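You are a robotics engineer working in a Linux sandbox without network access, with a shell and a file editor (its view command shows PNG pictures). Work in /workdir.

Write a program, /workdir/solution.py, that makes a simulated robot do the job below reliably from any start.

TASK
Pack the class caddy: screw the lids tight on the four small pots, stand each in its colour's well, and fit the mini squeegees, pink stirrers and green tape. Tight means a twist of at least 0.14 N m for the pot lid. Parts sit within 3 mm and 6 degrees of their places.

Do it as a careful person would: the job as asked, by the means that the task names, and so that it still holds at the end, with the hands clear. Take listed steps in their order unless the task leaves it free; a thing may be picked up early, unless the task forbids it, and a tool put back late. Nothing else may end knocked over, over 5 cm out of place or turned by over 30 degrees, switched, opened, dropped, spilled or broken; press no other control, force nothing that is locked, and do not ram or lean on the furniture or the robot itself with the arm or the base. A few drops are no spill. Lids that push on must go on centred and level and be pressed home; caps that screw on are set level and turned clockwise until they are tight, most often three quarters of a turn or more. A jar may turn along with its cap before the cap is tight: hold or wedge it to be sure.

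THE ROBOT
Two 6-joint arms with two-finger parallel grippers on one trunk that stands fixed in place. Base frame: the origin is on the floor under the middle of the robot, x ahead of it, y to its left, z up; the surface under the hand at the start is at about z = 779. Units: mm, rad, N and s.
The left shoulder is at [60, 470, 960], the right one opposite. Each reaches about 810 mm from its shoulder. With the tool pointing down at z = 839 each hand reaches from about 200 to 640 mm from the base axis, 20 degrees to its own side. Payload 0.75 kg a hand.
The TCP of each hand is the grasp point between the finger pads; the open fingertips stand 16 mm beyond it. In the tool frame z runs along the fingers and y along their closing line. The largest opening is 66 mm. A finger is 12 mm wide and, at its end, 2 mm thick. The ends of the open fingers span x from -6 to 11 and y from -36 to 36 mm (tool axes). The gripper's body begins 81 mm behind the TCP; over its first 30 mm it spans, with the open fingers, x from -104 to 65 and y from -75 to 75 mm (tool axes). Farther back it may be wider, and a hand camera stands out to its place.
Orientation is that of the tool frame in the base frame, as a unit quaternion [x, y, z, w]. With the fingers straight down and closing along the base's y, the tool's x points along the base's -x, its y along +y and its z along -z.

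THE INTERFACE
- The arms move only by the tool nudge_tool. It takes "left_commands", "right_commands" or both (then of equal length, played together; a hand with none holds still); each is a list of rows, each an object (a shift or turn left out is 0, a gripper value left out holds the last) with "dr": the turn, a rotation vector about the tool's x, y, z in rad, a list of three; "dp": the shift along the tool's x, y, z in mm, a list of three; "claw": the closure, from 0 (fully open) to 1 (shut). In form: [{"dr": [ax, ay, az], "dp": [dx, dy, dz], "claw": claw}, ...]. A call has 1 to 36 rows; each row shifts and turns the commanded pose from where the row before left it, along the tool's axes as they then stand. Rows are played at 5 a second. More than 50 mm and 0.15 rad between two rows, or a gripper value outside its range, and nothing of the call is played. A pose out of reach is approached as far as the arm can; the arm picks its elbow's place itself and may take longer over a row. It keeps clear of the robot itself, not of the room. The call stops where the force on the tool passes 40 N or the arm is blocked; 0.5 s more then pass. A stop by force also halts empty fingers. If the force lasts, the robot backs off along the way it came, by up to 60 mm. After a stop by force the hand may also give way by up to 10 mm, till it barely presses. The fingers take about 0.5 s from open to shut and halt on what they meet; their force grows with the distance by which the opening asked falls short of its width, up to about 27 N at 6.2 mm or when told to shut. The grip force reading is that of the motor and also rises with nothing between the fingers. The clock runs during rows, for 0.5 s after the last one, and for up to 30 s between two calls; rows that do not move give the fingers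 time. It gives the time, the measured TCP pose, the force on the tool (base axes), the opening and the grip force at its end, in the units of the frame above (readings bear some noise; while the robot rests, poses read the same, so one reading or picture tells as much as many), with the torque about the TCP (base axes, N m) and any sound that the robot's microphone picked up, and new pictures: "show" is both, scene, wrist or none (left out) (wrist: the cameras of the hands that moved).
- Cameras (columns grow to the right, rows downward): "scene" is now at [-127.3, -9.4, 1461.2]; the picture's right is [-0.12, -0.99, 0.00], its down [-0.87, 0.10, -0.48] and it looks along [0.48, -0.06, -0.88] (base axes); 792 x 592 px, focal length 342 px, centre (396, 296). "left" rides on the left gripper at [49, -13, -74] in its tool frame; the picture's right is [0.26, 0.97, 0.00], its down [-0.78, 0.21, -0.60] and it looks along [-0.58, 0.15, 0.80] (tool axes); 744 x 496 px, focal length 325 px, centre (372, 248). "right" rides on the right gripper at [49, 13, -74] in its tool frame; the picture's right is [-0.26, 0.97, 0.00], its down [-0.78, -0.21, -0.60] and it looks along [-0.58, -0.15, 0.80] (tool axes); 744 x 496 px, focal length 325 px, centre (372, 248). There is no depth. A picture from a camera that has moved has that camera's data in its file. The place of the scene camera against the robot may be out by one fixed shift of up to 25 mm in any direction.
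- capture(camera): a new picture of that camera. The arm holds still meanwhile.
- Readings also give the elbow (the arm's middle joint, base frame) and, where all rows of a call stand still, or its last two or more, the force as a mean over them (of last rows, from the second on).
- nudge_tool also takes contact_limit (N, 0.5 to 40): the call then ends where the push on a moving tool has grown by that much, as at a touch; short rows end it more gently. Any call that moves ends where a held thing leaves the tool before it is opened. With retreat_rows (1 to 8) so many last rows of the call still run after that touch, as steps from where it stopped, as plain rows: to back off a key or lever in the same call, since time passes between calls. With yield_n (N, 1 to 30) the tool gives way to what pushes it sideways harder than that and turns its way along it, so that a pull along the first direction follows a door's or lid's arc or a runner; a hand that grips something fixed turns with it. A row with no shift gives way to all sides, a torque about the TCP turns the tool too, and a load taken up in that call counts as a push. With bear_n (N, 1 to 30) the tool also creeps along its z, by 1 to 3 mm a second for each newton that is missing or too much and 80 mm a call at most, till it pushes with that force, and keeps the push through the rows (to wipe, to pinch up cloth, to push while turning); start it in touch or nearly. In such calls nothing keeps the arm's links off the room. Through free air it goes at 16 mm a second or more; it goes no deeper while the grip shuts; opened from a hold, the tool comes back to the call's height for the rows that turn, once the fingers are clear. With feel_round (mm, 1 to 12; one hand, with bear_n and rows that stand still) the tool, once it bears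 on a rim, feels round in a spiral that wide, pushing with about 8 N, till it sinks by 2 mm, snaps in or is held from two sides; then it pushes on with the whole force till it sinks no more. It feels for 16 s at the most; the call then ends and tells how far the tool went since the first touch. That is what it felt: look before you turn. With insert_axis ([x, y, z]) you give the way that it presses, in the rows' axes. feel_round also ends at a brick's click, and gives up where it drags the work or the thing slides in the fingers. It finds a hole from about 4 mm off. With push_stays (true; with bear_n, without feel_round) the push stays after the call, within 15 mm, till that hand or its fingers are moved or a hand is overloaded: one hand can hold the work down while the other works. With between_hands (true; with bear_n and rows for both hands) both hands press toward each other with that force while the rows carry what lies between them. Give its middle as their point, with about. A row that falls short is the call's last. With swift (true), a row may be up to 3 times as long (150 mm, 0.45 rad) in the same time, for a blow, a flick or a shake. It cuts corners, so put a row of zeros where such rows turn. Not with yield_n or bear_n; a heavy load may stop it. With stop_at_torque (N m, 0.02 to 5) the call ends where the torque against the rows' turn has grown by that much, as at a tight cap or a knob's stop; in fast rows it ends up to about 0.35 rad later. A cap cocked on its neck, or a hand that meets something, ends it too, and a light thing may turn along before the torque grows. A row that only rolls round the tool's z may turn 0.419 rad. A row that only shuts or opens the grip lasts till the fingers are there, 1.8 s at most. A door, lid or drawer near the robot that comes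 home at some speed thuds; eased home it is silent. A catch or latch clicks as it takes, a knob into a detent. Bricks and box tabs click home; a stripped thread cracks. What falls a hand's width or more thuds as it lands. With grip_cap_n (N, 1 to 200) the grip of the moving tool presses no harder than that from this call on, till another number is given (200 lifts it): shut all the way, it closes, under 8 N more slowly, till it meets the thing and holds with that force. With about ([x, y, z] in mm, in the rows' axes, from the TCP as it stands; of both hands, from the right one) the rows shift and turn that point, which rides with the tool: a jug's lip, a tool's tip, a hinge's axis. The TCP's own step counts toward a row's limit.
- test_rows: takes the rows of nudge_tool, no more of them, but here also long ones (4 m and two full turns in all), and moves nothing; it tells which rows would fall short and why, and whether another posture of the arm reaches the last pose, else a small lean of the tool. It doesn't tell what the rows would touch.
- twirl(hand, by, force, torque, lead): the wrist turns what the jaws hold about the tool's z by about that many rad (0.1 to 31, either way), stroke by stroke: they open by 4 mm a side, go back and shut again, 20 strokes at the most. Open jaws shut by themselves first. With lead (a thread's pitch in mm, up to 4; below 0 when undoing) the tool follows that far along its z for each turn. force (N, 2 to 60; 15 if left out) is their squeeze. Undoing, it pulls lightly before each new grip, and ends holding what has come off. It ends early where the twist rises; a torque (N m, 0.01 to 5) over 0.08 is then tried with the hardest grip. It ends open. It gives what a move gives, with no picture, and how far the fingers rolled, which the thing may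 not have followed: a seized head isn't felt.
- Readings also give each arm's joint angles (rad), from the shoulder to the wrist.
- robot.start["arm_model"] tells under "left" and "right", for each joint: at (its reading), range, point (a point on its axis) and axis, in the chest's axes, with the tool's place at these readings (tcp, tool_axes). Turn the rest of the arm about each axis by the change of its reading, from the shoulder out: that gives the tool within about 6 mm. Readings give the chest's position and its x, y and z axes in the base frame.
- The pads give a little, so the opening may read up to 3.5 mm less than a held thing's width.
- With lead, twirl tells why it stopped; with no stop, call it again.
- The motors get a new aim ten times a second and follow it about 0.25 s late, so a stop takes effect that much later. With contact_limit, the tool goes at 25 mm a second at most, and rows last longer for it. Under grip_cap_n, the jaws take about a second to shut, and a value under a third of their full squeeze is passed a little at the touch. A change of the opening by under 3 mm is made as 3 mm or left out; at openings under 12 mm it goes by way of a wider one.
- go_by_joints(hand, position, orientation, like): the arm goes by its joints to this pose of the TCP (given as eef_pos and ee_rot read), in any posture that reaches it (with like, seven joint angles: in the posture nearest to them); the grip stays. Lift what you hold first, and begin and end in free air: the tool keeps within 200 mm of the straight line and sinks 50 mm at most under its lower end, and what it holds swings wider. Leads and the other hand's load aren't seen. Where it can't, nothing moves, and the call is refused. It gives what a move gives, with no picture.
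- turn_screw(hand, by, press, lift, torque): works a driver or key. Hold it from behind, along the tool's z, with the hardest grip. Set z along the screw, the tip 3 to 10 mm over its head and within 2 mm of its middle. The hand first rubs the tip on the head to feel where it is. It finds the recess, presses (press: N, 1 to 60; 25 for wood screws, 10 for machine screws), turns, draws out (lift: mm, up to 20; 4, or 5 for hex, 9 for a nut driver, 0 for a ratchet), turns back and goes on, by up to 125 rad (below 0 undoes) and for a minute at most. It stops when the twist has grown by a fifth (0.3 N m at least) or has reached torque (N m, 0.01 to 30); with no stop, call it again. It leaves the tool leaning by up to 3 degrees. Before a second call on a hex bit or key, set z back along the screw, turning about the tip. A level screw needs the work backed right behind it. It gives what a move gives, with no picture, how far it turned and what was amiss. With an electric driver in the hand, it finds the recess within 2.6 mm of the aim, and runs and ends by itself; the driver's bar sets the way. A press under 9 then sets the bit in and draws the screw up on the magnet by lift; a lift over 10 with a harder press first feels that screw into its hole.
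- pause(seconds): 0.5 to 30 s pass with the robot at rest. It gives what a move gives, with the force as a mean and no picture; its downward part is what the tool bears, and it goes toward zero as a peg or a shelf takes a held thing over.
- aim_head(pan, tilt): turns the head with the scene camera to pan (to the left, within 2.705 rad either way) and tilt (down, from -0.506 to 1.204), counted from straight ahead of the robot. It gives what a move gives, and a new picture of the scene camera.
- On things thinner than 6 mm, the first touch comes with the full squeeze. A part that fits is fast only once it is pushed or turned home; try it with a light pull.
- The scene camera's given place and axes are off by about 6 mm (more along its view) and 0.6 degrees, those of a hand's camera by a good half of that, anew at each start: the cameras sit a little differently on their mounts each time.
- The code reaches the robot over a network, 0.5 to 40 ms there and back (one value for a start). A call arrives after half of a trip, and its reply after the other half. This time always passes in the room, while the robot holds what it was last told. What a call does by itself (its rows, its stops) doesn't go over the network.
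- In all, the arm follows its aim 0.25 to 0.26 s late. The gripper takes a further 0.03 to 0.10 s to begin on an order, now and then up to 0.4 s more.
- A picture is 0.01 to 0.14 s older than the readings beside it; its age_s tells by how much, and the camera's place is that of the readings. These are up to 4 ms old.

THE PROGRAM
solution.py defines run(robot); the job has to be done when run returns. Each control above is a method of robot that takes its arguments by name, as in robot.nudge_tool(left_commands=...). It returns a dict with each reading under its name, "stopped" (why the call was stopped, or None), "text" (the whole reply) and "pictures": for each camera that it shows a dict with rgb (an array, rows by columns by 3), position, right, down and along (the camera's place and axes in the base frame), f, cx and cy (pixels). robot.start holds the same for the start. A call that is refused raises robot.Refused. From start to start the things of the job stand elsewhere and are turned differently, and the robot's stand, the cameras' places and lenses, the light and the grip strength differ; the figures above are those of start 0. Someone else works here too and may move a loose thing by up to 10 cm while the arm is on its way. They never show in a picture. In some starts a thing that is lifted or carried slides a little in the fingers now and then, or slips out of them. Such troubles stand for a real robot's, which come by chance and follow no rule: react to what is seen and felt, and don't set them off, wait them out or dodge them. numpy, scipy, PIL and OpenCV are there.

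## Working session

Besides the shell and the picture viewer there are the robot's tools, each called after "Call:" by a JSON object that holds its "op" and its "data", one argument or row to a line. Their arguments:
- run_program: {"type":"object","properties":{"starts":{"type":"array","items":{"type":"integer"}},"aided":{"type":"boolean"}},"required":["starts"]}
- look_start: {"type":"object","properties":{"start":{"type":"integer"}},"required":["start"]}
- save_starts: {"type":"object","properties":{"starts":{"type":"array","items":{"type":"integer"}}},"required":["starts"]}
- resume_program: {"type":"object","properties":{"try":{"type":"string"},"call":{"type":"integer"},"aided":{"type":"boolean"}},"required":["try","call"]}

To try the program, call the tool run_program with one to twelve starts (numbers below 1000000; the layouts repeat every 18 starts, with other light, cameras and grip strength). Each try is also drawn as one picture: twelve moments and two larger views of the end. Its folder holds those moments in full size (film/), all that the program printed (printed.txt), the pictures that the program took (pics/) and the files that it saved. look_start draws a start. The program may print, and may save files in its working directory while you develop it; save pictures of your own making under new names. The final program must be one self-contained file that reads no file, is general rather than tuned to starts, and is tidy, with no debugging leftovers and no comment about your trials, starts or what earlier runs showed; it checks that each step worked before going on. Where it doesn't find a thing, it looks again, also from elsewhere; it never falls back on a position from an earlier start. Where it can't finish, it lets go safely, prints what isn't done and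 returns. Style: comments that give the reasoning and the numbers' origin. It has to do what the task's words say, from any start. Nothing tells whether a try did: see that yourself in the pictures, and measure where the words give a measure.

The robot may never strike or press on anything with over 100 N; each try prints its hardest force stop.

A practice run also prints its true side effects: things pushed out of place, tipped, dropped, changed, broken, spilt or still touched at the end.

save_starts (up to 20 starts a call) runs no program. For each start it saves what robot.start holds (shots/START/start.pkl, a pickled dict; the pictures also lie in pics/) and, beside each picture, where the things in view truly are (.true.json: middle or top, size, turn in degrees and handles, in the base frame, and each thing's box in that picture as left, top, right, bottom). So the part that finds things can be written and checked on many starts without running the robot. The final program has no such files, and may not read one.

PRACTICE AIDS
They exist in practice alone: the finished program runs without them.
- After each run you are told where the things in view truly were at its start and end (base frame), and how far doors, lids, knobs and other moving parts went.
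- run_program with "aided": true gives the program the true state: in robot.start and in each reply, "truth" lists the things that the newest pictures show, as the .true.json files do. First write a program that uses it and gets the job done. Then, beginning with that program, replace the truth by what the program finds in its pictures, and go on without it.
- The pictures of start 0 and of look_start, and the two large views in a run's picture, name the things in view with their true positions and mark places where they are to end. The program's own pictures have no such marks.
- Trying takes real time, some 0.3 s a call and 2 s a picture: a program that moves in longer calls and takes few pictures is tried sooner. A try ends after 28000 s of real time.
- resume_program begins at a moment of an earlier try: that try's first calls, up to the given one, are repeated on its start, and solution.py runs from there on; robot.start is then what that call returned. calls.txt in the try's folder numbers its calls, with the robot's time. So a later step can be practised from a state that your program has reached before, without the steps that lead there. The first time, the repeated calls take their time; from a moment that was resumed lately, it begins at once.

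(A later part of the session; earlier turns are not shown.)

```bash
cd /workdir; ls dev dev/src dev/exp dev/old; wc -l dev/src/*; cat dev/src/a_head.py dev/src/b_kin.py dev/src/c_arm.py
```

```text
dev:
data.py
exp
load.py
mk.sh
mont.py
old
plan_dry.py
plan_world.py
see.py
shapefit.py
src
trace.py
wrap.py
zoom.py

dev/exp:
aim.py
band.py
collect.py
keep.py
one.py
pin.py
strip.py

dev/old:
all.py
base.py
cal.py
kin.py
mk.sh
servo.py
src_025
x0.py

dev/src:
a_head.py
b_kin.py
c_arm.py
d_shapes.py
e_view.py
f_sight.py
g_world.py
h_calib.py
i_survey.py
j_plan.py
k_hands.py
l_pack.py
m_lids.py
n_job.py
  108 dev/src/a_head.py
  101 dev/src/b_kin.py
  125 dev/src/c_arm.py
   90 dev/src/d_shapes.py
  184 dev/src/e_view.py
   79 dev/src/f_sight.py
  214 dev/src/g_world.py
   84 dev/src/h_calib.py
  138 dev/src/i_survey.py
  140 dev/src/j_plan.py
  180 dev/src/k_hands.py
  114 dev/src/l_pack.py
  204 dev/src/m_lids.py
   78 dev/src/n_job.py
 1839 total
"""Pack the class caddy with two arms.

Lengths are in mm and angles in rad. A pose is a 4 x 4 matrix; arrays of poses broadcast.
"""
import itertools
from collections import Counter
from functools import partial

import cv2
import numpy as np
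from scipy.optimize import least_squares
from scipy.spatial import Delaunay
from scipy.spatial.transform import Rotation


class Setback(Exception):
    """A step did not work out; looking again and trying anew may help."""


# ---------------------------------------------------------------------------------------------
# Poses
# ---------------------------------------------------------------------------------------------

X, Y, Z = 0, 1, 2


def shift(x=0.0, y=0.0, z=0.0):
    xyz = np.stack(np.broadcast_arrays(x, y, z), -1)
    pose = np.tile(np.eye(4), xyz.shape[:-1] + (1, 1))
    pose[..., :3, 3] = xyz
    return pose


def turn(axis, angle):
    i, j = (axis + 1) % 3, (axis + 2) % 3
    pose = np.tile(np.eye(4), np.shape(angle) + (1, 1))
    pose[..., i, i] = pose[..., j, j] = np.cos(angle)
    pose[..., j, i], pose[..., i, j] = np.sin(angle), -np.sin(angle)
    return pose


def frame(position, axes):
    pose = np.eye(4)
    pose[:3, :3], pose[:3, 3] = axes, position
    return pose


def step_pose(step):
    """The pose for a step of six numbers: a shift and a rotation vector."""
    return frame(step[:3], cv2.Rodrigues(np.array(step[3:], float))[0])


def step_between(start, end):
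    """The step, in the axes of start, that leads from one pose to the other."""
    pose = inverse(start) @ end
    return np.concatenate([pose[..., :3, 3], Rotation.from_matrix(pose[..., :3, :3]).as_rotvec()], -1)


def inverse(pose):
    return np.linalg.inv(pose)


def origin(pose):
    return pose[..., :3, 3]


def carry(pose, points):
    """Points (n x 3) given in the frame of the pose(s), seen from the outer frame."""
    return points @ np.swapaxes(pose[..., :3, :3], -1, -2) + pose[..., None, :3, 3]


def yaw_of(pose):
    return np.arctan2(pose[..., Y, X], pose[..., X, X])


def tilt_of(pose):
    return np.arccos(np.clip(pose[..., Z, Z], -1, 1))


def length(vectors):
    return np.linalg.norm(vectors, axis=-1)


def unit(vectors):
    return vectors / np.maximum(length(vectors), 1e-9)[..., None]


def apart(a, b):
    """Distance between two poses along the table."""
    return length(origin(a)[..., :2] - origin(b)[..., :2])


def grid(xs, ys, pitch):
    """Shifts that cover a rectangle."""
    x, y = np.meshgrid(np.arange(xs[0], xs[1] + 0.01, pitch), np.arange(ys[0], ys[1] + 0.01, pitch))
    return shift(x.ravel(), y.ravel())


def combine(outer, inner):
    """Every pose of one array after every pose of another."""
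    return (outer[:, None] @ inner).reshape(-1, 4, 4)


def spins(count):
    return turn(Z, np.arange(count) * 2 * np.pi / count)


DOWN = turn(Y, np.pi)  # the tool with its fingers straight down


# ---------------------------------------------------------------------------------------------
# Kinematics
# ---------------------------------------------------------------------------------------------

# Links as robot.start["arm_model"] gives them; the upper arm is cranked by 59.55 mm.
CRANK, UPPER_ARM, FOREARM, HAND = 59.55, 300.0, 300.0, 199.7
UPPER_SPAN, CRANK_ANGLE = np.hypot(CRANK, UPPER_ARM), np.arctan2(CRANK, UPPER_ARM)
WAIST, SHOULDER, ELBOW, SWIVEL, WRIST, ROLL = range(6)
# The joints' ranges, less a margin. The elbow stays 0.28 rad and the wrist 0.2 rad short of
# straight: there the robot, which is sent poses and not angles, could choose another posture.
JOINT_MIN = np.array([-2.9, -1.7, CRANK_ANGLE + 0.28, -2.9, 0.2, -3.0])
JOINT_MAX = np.array([2.9, 1.18, 3.0, 2.9, 2.15, 3.0])
# How far a real arm is expected to differ from its model, after the task's figures: the place
# (3) and tilt (2) of its stand, its joints' zeros (6), its camera's place (3) and turn (3).
ERROR_SPREAD = np.array([8, 8, 12] + [0.01] * 2 + [0.05] * 6 + [2.5, 2.5, 6] + [0.005] * 3)


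def tool_reading(reply, side):
    return frame(reply[side + "_eef_pos"], Rotation.from_quat(reply[side + "_ee_rot"]).as_matrix())


def camera_reading(picture):
    axes = np.transpose([picture["right"], picture["down"], picture["along"]])
    return frame(picture["position"], Rotation.from_matrix(axes).as_matrix())


class Chain:
    """One arm's geometry, both as the robot believes it and as calibrated."""

    def __init__(self, side, start):
        model = start["arm_model"][side]
        self.side = side
        self.shoulder = np.round(np.add(start["chest position"], model["point"][1]))
        handed = np.sign(model["axis"][0][Z])  # the left arm counts its turning joints the other way
        self.signs = np.array([handed, 1, 1, handed, 1, handed])
        self.given_mount = inverse(tool_reading(start, side)) @ camera_reading(start["pictures"][side])
        self.set_errors(np.zeros(len(ERROR_SPREAD)))

    def set_errors(self, errors):
        self.errors = errors
        self.stand = step_pose(np.r_[self.shoulder + errors[:3], errors[3:5], 0])
        self.zeros = errors[5:11]
        self.mount = self.given_mount @ step_pose(errors[11:])

    @staticmethod
    def links(q):
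        """Frames of the elbow and of the tool, from the shoulder."""
        q = np.moveaxis(q, -1, 0)
        elbow = turn(Z, q[WAIST]) @ turn(Y, q[SHOULDER]) @ shift(CRANK, 0, UPPER_ARM) @ turn(Y, q[ELBOW])
        wrist = elbow @ shift(z=FOREARM) @ turn(Z, q[SWIVEL]) @ turn(Y, q[WRIST])
        return elbow, wrist @ turn(Z, q[ROLL]) @ shift(z=HAND)

    def believed(self, q):
        return shift(*self.shoulder) @ self.links(q)[1]

    def elbow(self, q):
        return self.stand @ self.links(q + self.zeros)[0]

    def tool(self, q):
        return self.stand @ self.links(q + self.zeros)[1]

    def camera(self, q):
        return self.tool(q) @ self.mount

    def jacobian(self, q):
        """The tool's step, in its own axes, for each rad of each joint (6 x 6)."""
        return step_between(self.believed(q), self.believed(q + 1e-5 * np.eye(6))).T / 1e-5

    def read(self, reply):
        """Joint angles from a reply. They come rounded to 1 mrad, which is 0.6 mm at the tool,
        so they are blended with the pose reading; each weighs by the inverse of its rounding."""
        q = np.delete(reply[self.side + "_joint angles"], 2) * self.signs
        weights = np.array([10, 10, 10, 1500, 1500, 1500])
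        rows = np.vstack([self.jacobian(q) * weights[:, None], 3000 * np.eye(6)])
        misfit = step_between(self.believed(q), tool_reading(reply, self.side)) * weights
        return q + np.linalg.lstsq(rows, np.r_[misfit, np.zeros(6)], rcond=None)[0]

    def solve(self, pose, pull_in=False):
        """Joint readings that put the real tool at the pose(s); NaN where there are none.
        With pull_in, a pose that is too far out is brought in level toward the shoulder."""
        pose = inverse(self.stand) @ pose
        wrist = origin(pose) - HAND * pose[..., :3, Z]
        out, up = length(wrist[..., :2]), wrist[..., Z]
        straight, bent = UPPER_SPAN ** 2 + FOREARM ** 2, 2 * UPPER_SPAN * FOREARM
        if pull_in:
            reach = straight + bent * np.cos(JOINT_MIN[ELBOW] - CRANK_ANGLE + self.zeros[ELBOW] + 0.05)
            out = np.minimum(out, np.sqrt(np.maximum(reach - up ** 2, 1.0)))
        bend = np.arccos(np.clip((out ** 2 + up ** 2 - straight) / bent, -1, 1))
        rise = np.arctan2(out, up) - np.arctan2(FOREARM * np.sin(bend), UPPER_SPAN + FOREARM * np.cos(bend))
        waist = np.arctan2(wrist[..., Y], wrist[..., X])
        rest = turn(Y, -rise - bend) @ turn(Z, -waist) @ pose
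        q = np.stack([waist, rise - CRANK_ANGLE, bend + CRANK_ANGLE,
                      np.arctan2(rest[..., Y, Z], rest[..., X, Z]), tilt_of(rest),
                      np.arctan2(rest[..., Z, Y], -rest[..., Z, X])], -1) - self.zeros
        return np.where(np.all((q >= JOINT_MIN) & (q <= JOINT_MAX), -1, keepdims=True), q, np.nan)


def reached(q):
    return ~np.isnan(q[..., 0])


# ---------------------------------------------------------------------------------------------
# Driving an arm
# ---------------------------------------------------------------------------------------------

OPEN = 66.0
ROW_SHIFT, ROW_TURN, ROW_ROLL, CALL_ROWS = 45.0, 0.14, 0.4, 36  # just inside nudge_tool's limits
GENTLE = 0.35  # the share of these limits at which a hand moves close to things
# A joint sags under weight and stops short by friction, so its aim must lead it (rad). Both are
# measured in free air: upright (first row), and what is added for each rad of the shoulder's lean.
SAG = np.array([[0, -11, -8, 0, 0, 0], [0, -9, 0, 0, 0, 0]]) / 1000
FRICTION = np.array([[2.5, 10, 6, 3, 5, 2.5], [0, 7, 0, 0, 0, 0]]) / 1000
STIFFNESS = np.array([150, 230, 230, 60, 100, 10])  # N m per rad of lead, from the torque readings


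class Halted(Setback):
    """The robot ended a move by itself."""


class Arm(Chain):
    """Moves in joint space, since that is where friction and the arm's errors are simple."""

    def __init__(self, robot, side):
        super().__init__(side, robot.start)
        self.robot = robot
        self.trim = np.zeros(6)  # what is learnt on the spot, on top of the lead
        self.load = None  # the thing in the fingers
        self.take_in(robot.start)
        self.aim_from_here()

    def take_in(self, reply):
        self.reply = reply
        self.q = self.read(reply)
        self.width = reply[self.side + "_width"]

    @property
    def pose(self):
        return self.tool(self.q)

    def lead(self, q, way):
        """For joints that are falling (way -1), at rest (0) or rising (1)."""
        return np.dot([1, q[SHOULDER]], SAG + way * FRICTION) + self.trim

    def aim_from_here(self):
        self.aim, self.aim_q = tool_reading(self.reply, self.side), self.q.copy()

    def agree_on_aim(self):
        """Rows count from the robot's own aim, which it never tells. go_by_joints sets it outright."""
        aim_q = self.q + self.lead(self.q, 0)
        aim = self.believed(aim_q)
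        self.take_in(self.robot.go_by_joints(hand=self.side, position=origin(aim).tolist(),
                                             orientation=Rotation.from_matrix(aim[:3, :3]).as_quat().tolist(),
                                             like=self.reply[self.side + "_joint angles"]))
        self.aim, self.aim_q = aim, aim_q

    def play(self, rows):
        for first in range(0, len(rows), CALL_ROWS):
            self.take_in(self.robot.nudge_tool(**{self.side + "_commands": rows[first:first + CALL_ROWS]}))
            if self.reply["stopped"] or "out of reach" in self.reply["text"]:
                self.aim_from_here()  # near enough to back off by
                raise Halted(self.reply["stopped"] or f"the {self.side} hand fell short of its aim")

    def send(self, aims, pace=1.0):
        """Lead the motors' aim through these joint angles."""
        rows = []
        for aim_q in aims:
            only_roll = np.abs(aim_q - self.aim_q)[:ROLL].max() < 1e-9
            limits = pace * np.array([ROW_SHIFT, ROW_ROLL if only_roll else ROW_TURN])
            for count in itertools.count(1):
                poses = self.believed(np.linspace(self.aim_q, aim_q, count + 1))
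                if np.all(length(step_between(poses[:-1], poses[1:]).reshape(-1, 2, 3)) <= limits):
                    break
            for pose in poses[1:]:
                # The robot rounds each row; doing so here keeps both counts of the aim the same.
                step = step_between(self.aim, pose)
                rows.append({"dp": step[:3].round(1).tolist(), "dr": step[3:].round(4).tolist()})
                self.aim = self.aim @ step_pose(rows[-1]["dp"] + rows[-1]["dr"])
            self.aim_q = aim_q
        self.play(rows + [{}] * (len(rows) > 2))  # after a longer move the arm needs a row to come to rest

    def follow(self, path, pace=1.0):
        """Take the joints along a path, each aim leading its joint in the way that it is going."""
        at, lead, aims = self.q, self.aim_q - self.q, []
        for q in path:
            moves = np.abs(q - at) > 0.0007  # half a motor's count
            at, lead = np.where(moves, q, at), np.where(moves, self.lead(q, np.sign(q - at)), lead)
            aims.append(at + lead)
        self.send(aims, pace)

    def line(self, start, end):
        """Joint angles along a straight line, a row apart at a gentle pace."""
        step = step_between(start, end)
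        count = int(max(length(step[:3]) / ROW_SHIFT, length(step[3:]) / ROW_TURN) / GENTLE) + 1
        path = self.solve(np.array([start @ step_pose(step * i / count) for i in range(count + 1)]))
        if not reached(path).all():
            raise Setback(f"the {self.side} arm does not reach there")
        return path

    def slide(self, pose):
        """Move the tool along a straight line, to within a few mm."""
        self.follow(self.line(self.pose, pose)[1:])

    def approach(self, start, end, rehearsals=2):
        """Move the tool from one pose to another, to within a mm. Friction leaves each joint
        anywhere in a band about its aim, so the aim first visits both edges of that band, which
        pins the joint down. Rehearsing this at the start, in free air, tells what the lead lacks."""
        path = self.line(start, end)
        way = np.where(path[-1] - path[0] > -0.001, 1, -1)

        def pinning():
            return [path[0] + self.lead(path[0], edge * way) for edge in (-1, -1, 1, 1)]

        for count in range(rehearsals):
            self.send(pinning(), GENTLE)
            if length(origin(self.pose) - origin(start)) > 12:
                raise Setback(f"something holds the {self.side} hand back")
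            self.trim += (path[0] - self.q) / (count + 1)  # the mean, as each call errs by 0.6 mm
        self.send(pinning() + [q + self.lead(q, way) for q in path[1:]])

    def holds(self, shape):
        return abs(self.width - shape.width + 1.2) < 3  # the pads give by about 1.2 mm

    def grip(self, width):
        self.play([{"claw": float(np.clip(1 - width / OPEN, 0, 1))}, {}])
```

```bash
cd /workdir; cat dev/src/d_shapes.py dev/src/e_view.py
```

```text
# ---------------------------------------------------------------------------------------------
# The things, as measured in close pictures
# ---------------------------------------------------------------------------------------------

TABLE = 779.0
COLOURS = ("red", "yellow", "white", "blue")

# The caddy's frame lies in the middle of its top, x from the red well to the blue, y to the back.
CADDY_SIZE = np.array([250.0, 125.0, 22.0])
CADDY_TOP = TABLE + CADDY_SIZE[Z]
WELLS = {colour: (x, -28.0) for colour, x in zip(COLOURS, (-90.0, -30.0, 30.0, 90.0))}
RING_RADIUS = 28.0  # outer edge of the painted ring round a well
SLOTS = {"squeegee": [(-95.0, 38.0), (-45.0, 38.0)], "stirrer": [(68.0, 38.0), (103.0, 38.0)]}
SLOT_SIZE = {"squeegee": (37.0, 5.7), "stirrer": (8.7, 4.7)}
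PEG, PEG_RADIUS, PEG_HEIGHT = (15.0, 38.0), 12.0, 20.0
HOLE_DEPTH = 15.0

# The drying block's frame is in the middle of its top too, x from the squeegees to the stirrers.
BLOCK_SIZE = np.array([104.0, 90.0, 29.0])
BLOCK_SLOTS = {"squeegee": [(-24.0, -25.0), (-24.0, 25.0)], "stirrer": [(33.0, -25.0), (33.0, 25.0)]}
BLOCK_DEPTH = 24.0


def circle(radius, z, count=48):
    angles = np.linspace(0, 2 * np.pi, count, endpoint=False)
    return np.stack([radius * np.cos(angles), radius * np.sin(angles), np.full(count, z)], 1)


def drum(radius, low, high, chamfer=0.0):
    ends = [circle(radius - chamfer, low), circle(radius - chamfer, high)] if chamfer else []
    return np.vstack([circle(radius, low + chamfer), circle(radius, high - chamfer)] + ends)


def slab(thickness, *levels):
    """A flat convex part from its (width, height) at several levels."""
    return np.array([[x * width / 2, y * thickness / 2, z] for width, z in levels
                     for x in (-1, 1) for y in (-1, 1)])


class Box:
    """An obstacle: a box whose upright edges may be rounded, up to a cylinder."""

    def __init__(self, pose, low, high, rounded=False):
        self.into = inverse(pose @ shift(*np.add(low, high) / 2))
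        self.half, self.top = np.subtract(high, low) / 2, (pose @ shift(*high))[Z, 3]
        self.radius = min(self.half[:2]) if rounded else 0.0

    def distance(self, points):
        beyond = np.abs(points @ self.into[:3, :3].T + self.into[:3, 3]) - self.half
        x, y, z = beyond[..., X] + self.radius, beyond[..., Y] + self.radius, beyond[..., Z]
        side = np.hypot(np.maximum(x, 0), np.maximum(y, 0)) + np.minimum(np.maximum(x, y), 0) - self.radius
        return np.hypot(np.maximum(side, 0), np.maximum(z, 0)) + np.minimum(np.maximum(side, z), 0)


class Shape:
    """A thing's form as convex parts, given upright from its foot. Its own frame is at the
    height where it is gripped, and x is the way across which it is gripped."""

    def __init__(self, parts, grip_height, is_round, lying_tilt=np.pi / 2):
        self.parts = [part - [0, 0, grip_height] for part in parts]
        self.points = np.vstack(self.parts)
        self.grip_height, self.is_round = grip_height, is_round
        self.width = 2 * self.points[:, X].max()
        self.radius = length(self.points).max()
        self.upright, self.lying = self.resting(np.eye(4)), self.resting(turn(X, lying_tilt))
        self.alike = spins(24 if is_round else 2)  # turns that leave it looking the same

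    def boxes(self, pose):
        return [Box(pose, part.min(0), part.max(0), self.is_round) for part in self.parts]

    def foot(self, pose):
        """Height of the lowest point."""
        return carry(pose, self.points)[..., Z].min(-1)

    def resting(self, attitude, level=TABLE):
        """The attitude (a turn), set down on a surface."""
        return shift(z=level - self.foot(attitude)) @ attitude


LID = Shape([drum(22.7, 0, 12, 0.8)], 6, True)
OPEN_POT = Shape([drum(22, 0, 27, 1.5), drum(20.25, 26, 36)], 17, True)
SHUT_POT = Shape([drum(22, 0, 27, 1.5), drum(22.7, 27, 39, 0.8)], 33, True)
TAPE = Shape([drum(20.6, 0, 15)], 7.5, True)
PEG_SHAPE = Shape([drum(PEG_RADIUS, 0, PEG_HEIGHT)], 10, True)
# Lying, a squeegee rests on its blade's end and its thicker handle, 0.06 rad off level.
SQUEEGEE = Shape([slab(4.5, (35.5, 0), (35.5, 38)), slab(8.6, (35.6, 38), (35.6, 52))], 45, False, np.pi / 2 - 0.06)
STIRRER = Shape([slab(4, (6.5, 0), (8, 1), (8, 53)),
                 slab(4, (8, 52), (16, 60), (16, 77), (14, 81), (9, 84), (3, 85))], 69, False)


# ---------------------------------------------------------------------------------------------
# Pictures
# ---------------------------------------------------------------------------------------------

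# A pixel's tone is three log ratios: blue to red, green to both of these, and its brightness to
# the table's. The table's wood also serves as the white balance. These are bounds on the tones.
WOOD, WOOD_BOUNDS = np.array([-0.5, 0, 0]), np.array([(-0.95, -0.12, 4.45), (-0.3, 0.1, 5.5)])
TONES = {"red": ((-9, -9, -9), (-0.6, -0.2, -0.25)), "yellow": ((-9, 0.13, -9), (-0.42, 9, 9)),
         "white": ((-0.32, -0.1, -0.2), (0.05, 0.1, 9)), "blue": ((0.04, -0.12, -0.7), (9, 0.14, 9)),
         "lid": ((-0.7, -0.14, -9), (0.35, 0.12, -0.38)), "tape": ((-0.55, 0.14, -9), (0.15, 9, 9)),
         "squeegee": ((0.1, 0.14, -9), (9, 9, 9)), "stirrer": ((-0.95, -9, -0.95), (0, -0.15, 9))}
WORK_AREA = np.array([450, 0, TABLE, 360])  # a disc of table within reach: its middle and radius


def finger_wedges(width):
    """Hulls of the two fingers as their camera sees them, in the tool frame."""
    sections = [((-3, 10), 2.5, 16.5), ((-13, 31), 24, -55)]  # span in x, thickness, z
    return [np.array([[x, side * (width / 2 + y), z] for span, thickness, z in sections
                      for x in span for y in (0, thickness)]) for side in (-1, 1)]


class View:
    """A picture with the pose of its camera, and a mask of what is hidden in it."""

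    def __init__(self, picture, camera):
        self.rgb = picture["rgb"]
        self.colour = cv2.GaussianBlur(self.rgb.astype(np.float32), (0, 0), 0.6)
        self.focal = picture["f"]
        self.centre = np.array([picture["cx"], picture["cy"]]) - 0.5  # pixels count from their middles
        self.hidden = np.zeros(self.rgb.shape[:2], np.uint8)
        self.camera = camera
        red, green, blue = np.moveaxis(np.log(self.colour + 12), -1, 0)  # 12 keeps grain out of the darks
        tone = np.dstack([blue - red, green - (red + blue) / 2, (red + green + blue) / 3])
        probes = np.mgrid[:tone.shape[1]:4, :tone.shape[0]:4].reshape(2, -1).T
        places, tones = self.at_height(probes, TABLE), tone[probes[:, 1], probes[:, 0]]
        is_wood = np.all((tones > WOOD_BOUNDS[0]) & (tones < WOOD_BOUNDS[1]), 1)
        is_wood &= length(places - WORK_AREA[:3]) < WORK_AREA[3]
        cast = np.median(tones[is_wood] if is_wood.any() else WOOD_BOUNDS, 0) - WOOD
        unclipped = np.clip((255 - self.colour.max(-1, keepdims=True)) / 50, [0, 0, 1], 1)  # glare has no cast
        self.tone = tone - cast * unclipped
        self.likenesses = {}

    def likeness(self, name):
        """For each pixel, from 0 to 1, whether it has this colour."""
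        if name not in self.likenesses:
            low, high = TONES[name]
            inside = np.minimum(self.tone - low, high - self.tone) / [0.12, 0.08, 0.3]
            self.likenesses[name] = np.clip(0.5 + inside.min(-1), 0, 1).astype(np.float32)
        return self.likenesses[name]

    def project(self, points, pose=np.eye(4)):
        seen = carry(inverse(self.camera) @ pose, points)
        return seen[..., :2] / np.maximum(seen[..., 2:], 1.0) * self.focal + self.centre

    def at_height(self, pixels, z):
        rays = np.insert((pixels - self.centre) / self.focal, 2, 1.0, -1) @ self.camera[:3, :3].T
        return origin(self.camera) + rays * (z - self.camera[Z, 3]) / np.minimum(rays[..., 2:], -1e-3)

    def hull(self, points, pose=np.eye(4)):
        return cv2.convexHull(np.clip(self.project(points, pose), -4000, 4000).round().astype(np.int32))

    def hide(self, points, pose, margin=3):
        hull = self.hull(points, pose)
        cv2.fillConvexPoly(self.hidden, hull, 1)
        cv2.polylines(self.hidden, [hull], True, 1, 2 * margin)

    def shows(self, pixels):
        rows, columns = self.hidden.shape
        inside = np.all((pixels > 3) & (pixels < [columns - 4, rows - 4]), -1)
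        return inside & (sample(self.hidden, pixels, cv2.INTER_NEAREST) == 0)


def hand_view(arm):
    view = View(arm.robot.capture(camera=arm.side)["pictures"][arm.side], arm.camera(arm.q))
    for wedge in finger_wedges(arm.width):
        view.hide(wedge, arm.pose)
    view.hidden[int(0.8 * len(view.hidden)):] = 1  # the fingers' roots fill the lowest fifth
    return view


def sample(image, pixels, method=cv2.INTER_LINEAR):
    rows = pixels.astype(np.float32).reshape(-1, pixels.shape[-2], 2)
    values = [cv2.remap(image, batch, None, method, borderMode=cv2.BORDER_REPLICATE)
              for batch in np.array_split(rows, len(rows) // 30000 + 1)]  # remap takes 32767 rows at most
    return np.concatenate(values).reshape(pixels.shape[:-1] + image.shape[2:])


def strongest_step(image, pixels, normals, span, contrast):
    """Search across an outline for the edge: where it is, to a part of a pixel, and how strong.
    contrast rates the colour steps (inside less outside) along each line of search."""
    offsets = np.arange(-span - 1, span + 1.01, 0.5)
    profile = sample(image, pixels[:, None] + offsets[:, None] * normals[:, None])
    score = contrast(profile[:, :-2] - profile[:, 2:])
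    best, each = np.argmax(score[:, 1:-1], 1) + 1, np.arange(len(pixels))
    before, peak, after = score[each, best - 1], score[each, best], score[each, best + 1]
    offset = offsets[best + 1] + 0.25 * (before - after) / np.minimum(before - 2 * peak + after, -1e-6)
    is_peak = (peak >= before) & (peak >= after)
    return pixels + np.where(is_peak, offset, 0)[:, None] * normals, np.where(is_peak, peak, 0)


class Fit:
    """A model's pose, fitted to edges in a view. find_edges(pose, span) gives the model's points
    in view, the edges found for them, the normals there and the weights (0: no edge). spread says
    how far the pose may differ from the guess, as a step in the guess's axes."""

    def __init__(self, view, guess, spread, find_edges, spans, start=None):
        pose = guess if start is None else start
        prior = np.diag(1 / np.square(spread))
        self.support, self.count, self.information = 0.0, 0, np.zeros((6, 6))
        nudges = np.array([step_pose(step) for step in 1e-4 * np.eye(6)])
        for span in spans:
            points, edges, normals, weights = find_edges(pose, span)
            if np.count_nonzero(weights) < 8:
                self.support, self.count = 0.0, 0
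                break
            for _ in range(4):
                misfit = np.sum((view.project(points, pose) - edges) * normals, -1)
                slope = (np.sum((view.project(points, pose @ nudges) - edges) * normals, -1) - misfit).T / 1e-4
                # Cauchy weights shed edges that belong to something else.
                trust = weights / (1 + (misfit / (0.25 * span)) ** 2) / max(0.25 * span, 1.0) ** 2
                self.information = slope.T @ (trust[:, None] * slope)
                pull = slope.T @ (trust * misfit) + prior @ step_between(guess, pose)
                pose = pose @ step_pose(-np.linalg.solve(self.information + prior, pull))
            self.count = np.count_nonzero((weights > 0) & (np.abs(misfit) < 1.0))
            self.support = self.count / len(points)
        self.pose = pose


# ---------------------------------------------------------------------------------------------
# Seeing the caddy
# ---------------------------------------------------------------------------------------------

# The way that red, green and blue change from the wood to each painted ring, and to a dark slot.
RING_STEPS = unit(np.array([[-0.15, -0.9, -0.3], [0.3, 0.55, 0.1], [0.3, 0.6, 1.1], [-0.3, 0.3, 1.1]]))
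SLOT_STEP = unit(np.array([-1.0, -1.0, -0.8]))


def caddy_marks():
    """Points along the edges on the caddy's top, with outward normals and colour steps.
    The top's own outline is wood against wood, so it has no step (zero)."""
    marks = []
    for (x, y), step in zip(WELLS.values(), RING_STEPS):
        marks += [(RING_RADIUS * normal + [x, y, 0], normal, step) for normal in circle(1, 0)]
    oblongs = [(centre, SLOT_SIZE[kind], SLOT_STEP) for kind in SLOTS for centre in SLOTS[kind]]
    for centre, size, step in oblongs + [((0, 0), CADDY_SIZE, np.zeros(3))]:
        for along, side in itertools.product((X, Y), (-1, 1)):
            normal, half = side * np.eye(3)[1 - along], size[along] / 2 - 1.2  # keep off the corners
            middle = np.r_[centre, 0] + normal * size[1 - along] / 2
            marks += [(middle + offset * np.eye(3)[along], normal, step)
                      for offset in np.linspace(-half, half, int(2 * np.sqrt(size[along])))]
    return [np.array(column) for column in zip(*marks)]


MARKS, MARK_NORMALS, MARK_STEPS = caddy_marks()
PAINTED = MARK_STEPS.any(1)


def best_caddy_pose(view, poses):
    """Of many poses, the one at which the rings and slots stand out most from the wood."""
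    tone = cv2.GaussianBlur(np.log(view.colour + 12), (0, 0), 1.2)
    scores = []
    for batch in np.array_split(poses, len(poses) // 500 + 1):
        inner, outer = (view.project((MARKS + side * 2.2 * MARK_NORMALS)[PAINTED], batch) for side in (-1, 1))
        steps = np.sum((sample(tone, inner) - sample(tone, outer)) * MARK_STEPS[PAINTED], -1)
        scores.append(np.sum(np.clip(steps, -0.4, 0.4) * view.shows(inner), -1))
    return poses[np.argmax(np.concatenate(scores))]


def fit_caddy(view, guess, spread, start=None, spans=(8, 6, 4, 3, 2, 2), weights=np.ones(len(MARKS))):
    def find_edges(pose, span):
        pixels = view.project(MARKS, pose)
        along = unit(view.project(MARKS + 0.1 * np.cross(MARK_NORMALS, [0, 0, 1]), pose) - pixels)
        normals = np.stack([along[:, 1], -along[:, 0]], 1)
        use = view.shows(pixels) & (PAINTED | (span <= 3))  # the outline is easily confused from afar
        if not use.any():
            return MARKS[use], pixels[use], normals[use], weights[use]
        edges, strength = strongest_step(
            view.colour, pixels[use], normals[use], span,
            lambda steps: np.where(PAINTED[use, None], np.sum(steps * MARK_STEPS[use, None], -1), length(steps)))
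        return MARKS[use], edges, normals[use], weights[use] * (strength > 6)  # 6 is above the grain

    return Fit(view, guess, np.array(spread, float), find_edges, spans, start)
```

```bash
cd /workdir; cat dev/src/f_sight.py dev/src/g_world.py dev/src/h_calib.py
```

```text
# ---------------------------------------------------------------------------------------------
# Seeing the loose things
# ---------------------------------------------------------------------------------------------

def outline(view, thing, poses, count, floor):
    """For each part of a thing: points spread evenly along its outline in the view, their pixels,
    the outward normals, and which of them show (those below floor are inside a holder)."""
    directions = circle(1, 0, count)[:, :2].T
    extents = [view.project(part, poses) @ directions for part in thing.shape.parts]
    for part, extent, tone in zip(thing.shape.parts, extents, thing.tones):
        corners = part[np.argmax(extent, -2)]
        sides = np.diff(view.project(np.concatenate([corners, corners[:, :1]], 1), poses), axis=1)
        ends = np.cumsum(length(sides), 1)
        along = ends[:, -1:] * (np.arange(count) + 0.5) / count
        side = np.arange(len(poses))[:, None], np.sum(ends[:, None] < along[..., None], -1)
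        share = ((ends[side] - along) / np.maximum(length(sides)[side], 1e-9))[..., None]
        points = share * corners[side] + (1 - share) * np.roll(corners, -1, 1)[side]
        pixels = view.project(points, poses)
        shows = view.shows(pixels) & (carry(poses, points)[..., Z] > floor)
        for other in extents:
            if other is not extent and tone != "lid":  # a lid stands out against its pot too
                shows &= np.any(pixels @ directions > other.max(1)[:, None], -1)
        yield points, pixels, unit(sides[side])[..., ::-1] * [1, -1], shows


def match(view, thing, poses, floor=0.0):
    """How well a thing would fit at each pose, up to 1: its colour just inside its outline and
    not just outside. The worst half of the outline counts again, as the corner of something large
    fits on one half only."""
    halves = np.array([np.roll(np.arange(24) < 12, first) for first in range(24)], float)
    scores = []
    for batch in np.array_split(poses, len(poses) // 1000 + 1):
        offset = np.maximum(2 * view.focal / length(origin(batch) - origin(view.camera)), 1.6)[:, None, None]
        parts = []
        for tone, (_, pixels, normals, shows) in zip(thing.tones, outline(view, thing, batch, 24, floor)):
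            inner, outer = (sample(view.likeness(tone), pixels + k * offset * normals) for k in (-1, 1.3))
            by_half = (((inner - outer) * shows) @ halves + 0.3) / (shows @ halves + 1)  # unseen: a weak fit
            parts.append((by_half.mean(1) + by_half.min(1)) / 2)
        scores.append(np.mean(parts, 0))
    return np.concatenate(scores)


def worth_matching(view, thing, poses):
    """A quick test for many poses: is the thing's colour there at all?"""
    top = thing.shape.parts[-1]
    probes = 0.7 * top[::len(top) // 8] + 0.3 * top.mean(0)
    return sample(view.likeness(thing.tones[-1]), view.project(probes, poses)).mean(1) > 0.3


def fit_thing(view, thing, guess, spread, start=None, floor=0.0, spans=(9, 6, 4, 3, 2, 2)):
    # The colour's own step says precisely where an edge is, and the likeness that it is the right one.
    images = [np.dstack([view.colour, cv2.GaussianBlur(view.likeness(tone), (0, 0), 1.5)]) for tone in thing.tones]

    def contrast(steps):
        return length(steps[..., :3]) * np.sqrt(np.clip(4 * steps[..., 3], 0, 1))

    def find_edges(pose, span):
        found = []
        for image, part in zip(images, outline(view, thing, pose[None], 96, floor)):
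            points, pixels, normals, shows = (column[0] for column in part)
            edges, strength = strongest_step(image, pixels, normals, span, contrast)
            found.append([column[shows] for column in (points, edges, normals, 1.0 * (strength > 3))])
        return [np.concatenate(column) for column in zip(*found)]

    return Fit(view, guess, np.array(spread, float), find_edges, spans, start)


TABLE_GRID = grid((180, 760), (-560, 560), 4)  # all of the table that the arms can reach


def find_caddy(view):
    """The caddy anywhere on the table: likely places of its yellow ring, then any turn about those."""
    places = TABLE_GRID @ shift(z=CADDY_TOP)
    ring, beyond = (sample(view.likeness("yellow"), view.project(circle(radius, 0, 16), places)).mean(1)
                    for radius in (RING_RADIUS - 3, RING_RADIUS + 6))
    poses = combine(places[np.argsort(beyond - ring)[:60]], spins(180)) @ inverse(shift(*WELLS["yellow"]))
    return best_caddy_pose(view, poses)


# ---------------------------------------------------------------------------------------------
# What stands where, and ways through it
# ---------------------------------------------------------------------------------------------

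# The hand behind the fingers, in the tool frame (the task's figures, split up as the pictures
# show it): the fingers' rail, the cameras on either side of it, the motor and the wrist.
HAND_BOXES = [((-30, -75, -111), (42, 75, -81)), ((-104, -23, -138), (-30, 23, -94)),
              ((36, -35, -115), (66, 35, -74)), ((-35, -35, -215), (35, 35, -111))]
FINGERTIP = 16.0
FURNITURE = [Box(np.eye(4), (-500, -1500, 0), (1500, 1500, TABLE)),
             Box(np.eye(4), (-500, -1500, 0), (165, 1500, 836))]  # the robot's own platform
HEADROOM = Box(np.eye(4), (0, -1500, 0), (1500, 1500, TABLE + 115))  # stirrers stand 90 mm high
PARKED = np.array([0.2, -0.15, 1.7, 0.0, 1.6, 0.0])  # high and aside, out of the head camera's sight
PASSING_GAP = 18.0  # a fast arm strays by about a centimetre


def balls_filling(low, high, radius, margin):
    """Balls (x, y, z, radius) on a grid that fill a box."""
    low, high = np.asarray(low, float), np.asarray(high, float)
    radius = min(radius, np.min(high - low) / 2)
    axes = [np.linspace(a + radius, b - radius, int((b - a - 2 * radius) / (1.6 * radius) + 1.9))
            for a, b in zip(low, high)]
    return np.array([[*centre, radius + margin] for centre in itertools.product(*axes)])


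BODY_BALLS = np.vstack([balls_filling(low, high, 35, 6) for low, high in HAND_BOXES])


def hand_balls(width):
    """The hand as balls. The fingers are wedges; their margin grows toward the wrist."""
    balls = [BODY_BALLS]
    for back, side in itertools.product((1.5, 6, 12, 20, 30, 42, 56, 72), (-1, 1)):
        half = 1 + 0.16 * back
        count = 4 if back < 25 else 3
        balls.append([[x, side * (width / 2 + half), FINGERTIP - back, half + 0.07 * back]
                      for x in np.linspace(-6 - 0.1 * back + half, 10.5 + 0.29 * back - half, count)])
    return np.vstack(balls)


def shape_balls(shape):
    balls = np.vstack([balls_filling(part.min(0), part.max(0), 8, 1) for part in shape.parts])
    if shape.is_round:  # draw the corners in
        out = length(balls[:, :2])
        balls[:, :2] *= np.minimum((shape.width / 2 + 1 - balls[:, 3]) / np.maximum(out, 1), 1)[:, None]
    return balls


def gaps(poses, balls, boxes):
    """The least gap between the balls and each box (last axis), at each pose of the balls' frame."""
    centres = carry(poses, balls[:, :3])
    return np.stack([np.min(box.distance(centres) - balls[:, 3], -1) for box in boxes], -1)


class Thing:
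    def __init__(self, kind, shape, colour=None):
        self.kind, self.shape, self.colour = kind, shape, colour
        self.name = f"{colour} {kind}" if colour else kind
        self.tones = [colour or kind] * len(shape.parts)
        self.pose = None  # None: not found
        self.grasp = None  # while it is held, its pose in the tool frame
        self.tight = False  # of a pot: its lid is on and tight
        self.slot = None  # while it stands in the drying block, its pose in the block's frame
        self.seat = None  # once it is in the caddy, its pose in the caddy's frame
        self.packed = False  # it has been seen to sit right there

    def reshape(self, shape):
        """A pot has gained or lost its lid."""
        self.pose = self.pose @ shift(z=shape.grip_height - self.shape.grip_height)
        self.shape, self.tones = shape, [self.colour, "lid" if shape is SHUT_POT else self.colour]

    def clearest(self):
        """What to look for: of a shut pot the lid, as its well has the pot's own colour."""
        return Thing("lid", LID) if self.shape is SHUT_POT else self

    def floor(self):
        """The level below which it is hidden in its holder."""
        if self.seat is not None and self.kind != "tape":
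            return CADDY_TOP + 1.5
        return 0.0 if self.slot is None else TABLE + BLOCK_SIZE[Z] + 1.5


class World:
    def __init__(self, arms):
        self.arms = arms
        self.caddy = self.block = None
        self.area = None  # the part of the table that is known to be good for putting things down
        self.pots = [Thing("pot", OPEN_POT, colour) for colour in COLOURS]
        self.lids = [Thing("lid", LID) for _ in COLOURS]
        self.squeegees = [Thing("squeegee", SQUEEGEE) for _ in SLOTS["squeegee"]]
        self.stirrers = [Thing("stirrer", STIRRER) for _ in SLOTS["stirrer"]]
        self.tape = Thing("tape", TAPE)
        for parts in self.squeegees, self.stirrers:
            for part, slot in zip(parts, BLOCK_SLOTS[parts[0].kind]):
                part.slot = shift(*slot, part.shape.grip_height - BLOCK_DEPTH)

    @property
    def things(self):
        return self.pots + self.lids + self.squeegees + self.stirrers + [self.tape]

    def standing(self, but=()):
        """The things that are known to be on the table or in a holder."""
        return [thing for thing in self.things if thing.pose is not None and thing.grasp is None and thing not in but]

    def set_caddy(self, pose):
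        self.caddy = flat(pose, CADDY_TOP)
        for thing in self.things:
            if thing.seat is not None:
                thing.pose = self.caddy @ thing.seat

    def set_block(self, pose):
        self.block = pose
        for thing in self.things:
            if thing.slot is not None:
                thing.pose = pose @ thing.slot

    def holders(self):
        boxes = [Box(pose, size * [-0.5, -0.5, -1], size * [0.5, 0.5, 0])
                 for pose, size in ((self.caddy, CADDY_SIZE), (self.block, BLOCK_SIZE)) if pose is not None]
        return boxes + ([] if self.caddy is None else PEG_SHAPE.boxes(self.caddy @ shift(*PEG, PEG_SHAPE.grip_height)))

    def obstacles(self, but=()):
        return FURNITURE + self.holders() + [box for thing in self.standing(but) for box in thing.shape.boxes(thing.pose)]

    def room(self, thing, poses):
        """The gap between a thing at these poses and all else on the table."""
        boxes = self.obstacles(but=[thing])[len(FURNITURE):]
        return gaps(poses, shape_balls(thing.shape), boxes).min(-1)

    def other(self, arm):
        return self.arms[arm is self.arms[0]]

    @staticmethod
    def balls(arm):
        """The hand, with what it holds."""
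        if arm.load is None:
            return hand_balls(arm.width)
        load = shape_balls(arm.load.shape)
        return np.vstack([hand_balls(arm.width), np.c_[carry(arm.load.grasp, load[:, :3]), load[:, 3]]])

    @staticmethod
    def arm_boxes(arm, q):
        tool, finger = arm.tool(q), arm.width / 2
        return ([Box(tool, low, high) for low, high in HAND_BOXES]
                + [Box(tool, (-14, -finger - 26, -81), (34, finger + 26, -25)),
                   Box(tool, (-10, -finger - 15, -25), (22, finger + 15, FINGERTIP)),
                   Box(arm.elbow(q), (-40, -40, -40), (40, 40, FOREARM + 40), rounded=True)])

    def travel(self, arm, goal, extra=()):
        """Take an arm to these joint angles by the lowest way that passes everything. Going
        straight in joint space keeps it within its ranges; low, a thing that slips out falls least."""
        if not reached(goal):
            raise Setback(f"the {arm.side} arm does not reach there")
        balls, other = self.balls(arm), self.other(arm)
        boxes = self.obstacles() + self.arm_boxes(other, other.q) + list(extra)
        if other.load is not None:
            boxes += other.load.shape.boxes(other.pose @ other.load.grasp)
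        ends = arm.tool(np.array([arm.q, goal]))
        heights = origin(ends)[:, Z]
        ways = [np.array([arm.q, goal])]
        for rise in (0, 15, 30, 50, 75, 105, 140, 180):
            raised = arm.solve(shift(z=heights.max() + rise - heights) @ ends, pull_in=True)
            ways += [np.array([arm.q, *raised, goal])] if reached(raised).all() else []
        best, best_lack = None, np.inf
        for way in ways:
            path = np.vstack([np.linspace(a, b, int(np.abs(b - a).max() / 0.025) + 2) for a, b in zip(way, way[1:])])
            poses = arm.tool(path)
            gap = gaps(poses, balls, boxes)
            run = np.r_[0, np.cumsum(length(np.diff(origin(poses), axis=0)))][:, None]
            # Near its ends the way may be as close to something as the ends themselves are.
            needed = np.minimum(np.minimum(gap[0] + 0.3 * run, gap[-1] + 0.3 * (run[-1] - run)) - 2, PASSING_GAP)
            lack = np.max(needed - gap)
            if lack < best_lack and np.all(gap > np.minimum(needed, 4)):
                best, best_lack = way, lack
            if best_lack <= 0:
                break
        if best is None:
            raise Setback(f"the {arm.side} arm has no free way")
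        # The arm trails its aim and would cut the corners, so each leg is a move of its own.
        arm.trim *= 0.5  # much of it held for the old posture only
        for before, q in zip(best, best[1:]):
            if np.abs(q - before).max() > 0.001:
                arm.follow([q], pace=0.7 if arm.load else 1.0, learn=False)

    def viewpoints(self, arm, point, scatter, distances, count=1500):
        """Postures, well above everything, from which a point shows over the fingers."""
        random = np.random.default_rng(0)
        draw = lambda low, high: random.uniform(low, high, count)
        target = point + scatter * np.stack([draw(-0.4, 0.4), draw(-1, 1), np.zeros(count)], 1)
        heading = np.arctan2(*(target - arm.shoulder)[:, [Y, X]].T) + draw(-1.2, 1.2)
        tool = turn(Z, heading) @ turn(Y, -draw(-0.3, 0.9)) @ DOWN @ turn(Z, draw(-2.8, 2.8))
        sight = unit(np.array([0, -0.4, 1])) * draw(*distances)[:, None]  # the picture's upper middle
        tool[:, :3, 3] = target - carry(tool @ arm.mount, sight[:, None])[:, 0]
        q, other = arm.solve(tool), self.other(arm)
        clear = gaps(tool, hand_balls(OPEN), [HEADROOM] + self.arm_boxes(other, other.q)).min(-1) > 10
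        return q[reached(q) & clear & (np.abs(q[:, SWIVEL]) < 1.4) & (q[:, WRIST] > 0.4)]

    def park(self, arm):
        if not is_parked(arm):
            self.travel(arm, parked(arm))


def parked(arm):
    return PARKED * [-np.sign(arm.shoulder[Y]), 1, 1, 1, 1, 1]


def is_parked(arm):
    return np.abs(arm.q - parked(arm)).max() < 0.1


def flat(pose, z):
    """A pose laid level at a given height."""
    return shift(*origin(pose)[:2], z) @ turn(Z, yaw_of(pose))


# ---------------------------------------------------------------------------------------------
# Calibration
# ---------------------------------------------------------------------------------------------

class Calibration:
    """The arms' readings are out by up to 25 mm and 8 degrees, but in the same way all through a
    job. Each hand looks at the caddy from several postures, and the errors of both arms are
    fitted together with the caddy's place, so that all these looks agree."""

    LOOKS = 8  # six numbers each, for an arm's 17 unknowns
    CADDY_SPREAD = np.array([15, 15, 0.04])  # the head camera's doubt in x, y and yaw
    LOOK_FLOOR = np.array([0.25, 0.25, 0.25, 0.002, 0.002, 0.0015])  # no look is trusted beyond this

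    def __init__(self, world):
        self.world, self.first_caddy = world, world.caddy
        self.looks = {arm: [] for arm in world.arms}
        self.unknowns = np.zeros(2 * len(ERROR_SPREAD) + 3)  # each in units of its spread
        self.covariance = np.eye(len(self.unknowns))
        self.random = np.random.default_rng(0)

    def adopt(self, unknowns):
        for arm, errors in zip(self.world.arms, unknowns[:-3].reshape(2, -1)):
            arm.set_errors(errors * ERROR_SPREAD)
        x, y, yaw = unknowns[-3:] * self.CADDY_SPREAD
        self.world.caddy = self.first_caddy @ shift(x, y) @ turn(Z, yaw)

    def expected(self, arm, q):
        return inverse(arm.camera(q)) @ self.world.caddy

    def slopes(self, arm, q):
        """How the caddy, as seen from these postures, changes with each unknown."""
        before, columns = self.expected(arm, q), []
        for change in 1e-3 * np.eye(len(self.unknowns)):
            self.adopt(self.unknowns + change)
            columns.append(step_between(before, self.expected(arm, q)) / 1e-3)
        self.adopt(self.unknowns)
        return np.stack(columns, -1)

    def misfits(self, unknowns):
        self.adopt(unknowns)
        rows = [unknowns]
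        for arm, looks in self.looks.items():
            if looks:
                q, seen, weights = map(np.array, zip(*looks))
                rows.append((weights @ step_between(seen, self.expected(arm, q))[..., None]).ravel())
        return np.concatenate(rows)

    def look(self, arm):
        view = hand_view(arm)
        slope = self.slopes(arm, arm.q)
        doubt = slope @ self.covariance @ slope.T + np.diag(np.square(4 * self.LOOK_FLOOR))
        steps = self.random.multivariate_normal(np.zeros(6), 2 * doubt, 15000)
        tries = shift(*steps[:, :3].T) @ turn(X, steps[:, 3]) @ turn(Y, steps[:, 4]) @ turn(Z, steps[:, 5])
        start = best_caddy_pose(view, self.world.caddy @ tries)
        fit = fit_caddy(view, self.world.caddy, [40, 40, 40, 0.2, 0.2, 0.2], start)
        if fit.support < 0.6 or fit.count < 100:
            return False
        doubt = np.linalg.inv(fit.information) + np.diag(np.square(self.LOOK_FLOOR))
        self.looks[arm].append((arm.q, inverse(view.camera) @ fit.pose, np.linalg.inv(np.linalg.cholesky(doubt))))
        solution = least_squares(self.misfits, self.unknowns, loss="soft_l1", f_scale=2, max_nfev=12)
        self.unknowns, self.covariance = solution.x, np.linalg.inv(solution.jac.T @ solution.jac)
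        self.adopt(self.unknowns)
        return True

    def run(self):
        for arm in self.world.arms:
            postures = self.world.viewpoints(arm, origin(self.world.caddy @ shift(y=-15)), 50, (190, 290))
            for _ in range(2 * self.LOOKS):
                if len(self.looks[arm]) == self.LOOKS or not len(postures):
                    break
                # The next posture is the one with most to tell, for the way that it takes.
                slopes = self.slopes(arm, postures) / self.LOOK_FLOOR[:, None]
                gain = np.linalg.slogdet(np.eye(6) + slopes @ self.covariance @ np.swapaxes(slopes, 1, 2))[1]
                best = np.argmax(gain - 0.3 * np.abs(postures - arm.q).max(1))
                self.world.travel(arm, postures[best], [HEADROOM])
                postures = np.delete(postures, best, 0)
                self.look(arm)
            self.world.park(arm)
            if len(self.looks[arm]) < self.LOOKS - 2:
                raise Setback(f"the {arm.side} hand could not make out the caddy")
        if np.sqrt(np.mean(np.square(self.misfits(self.unknowns)))) > 3:
            raise Setback("the looks at the caddy disagree; it may have been moved")
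```

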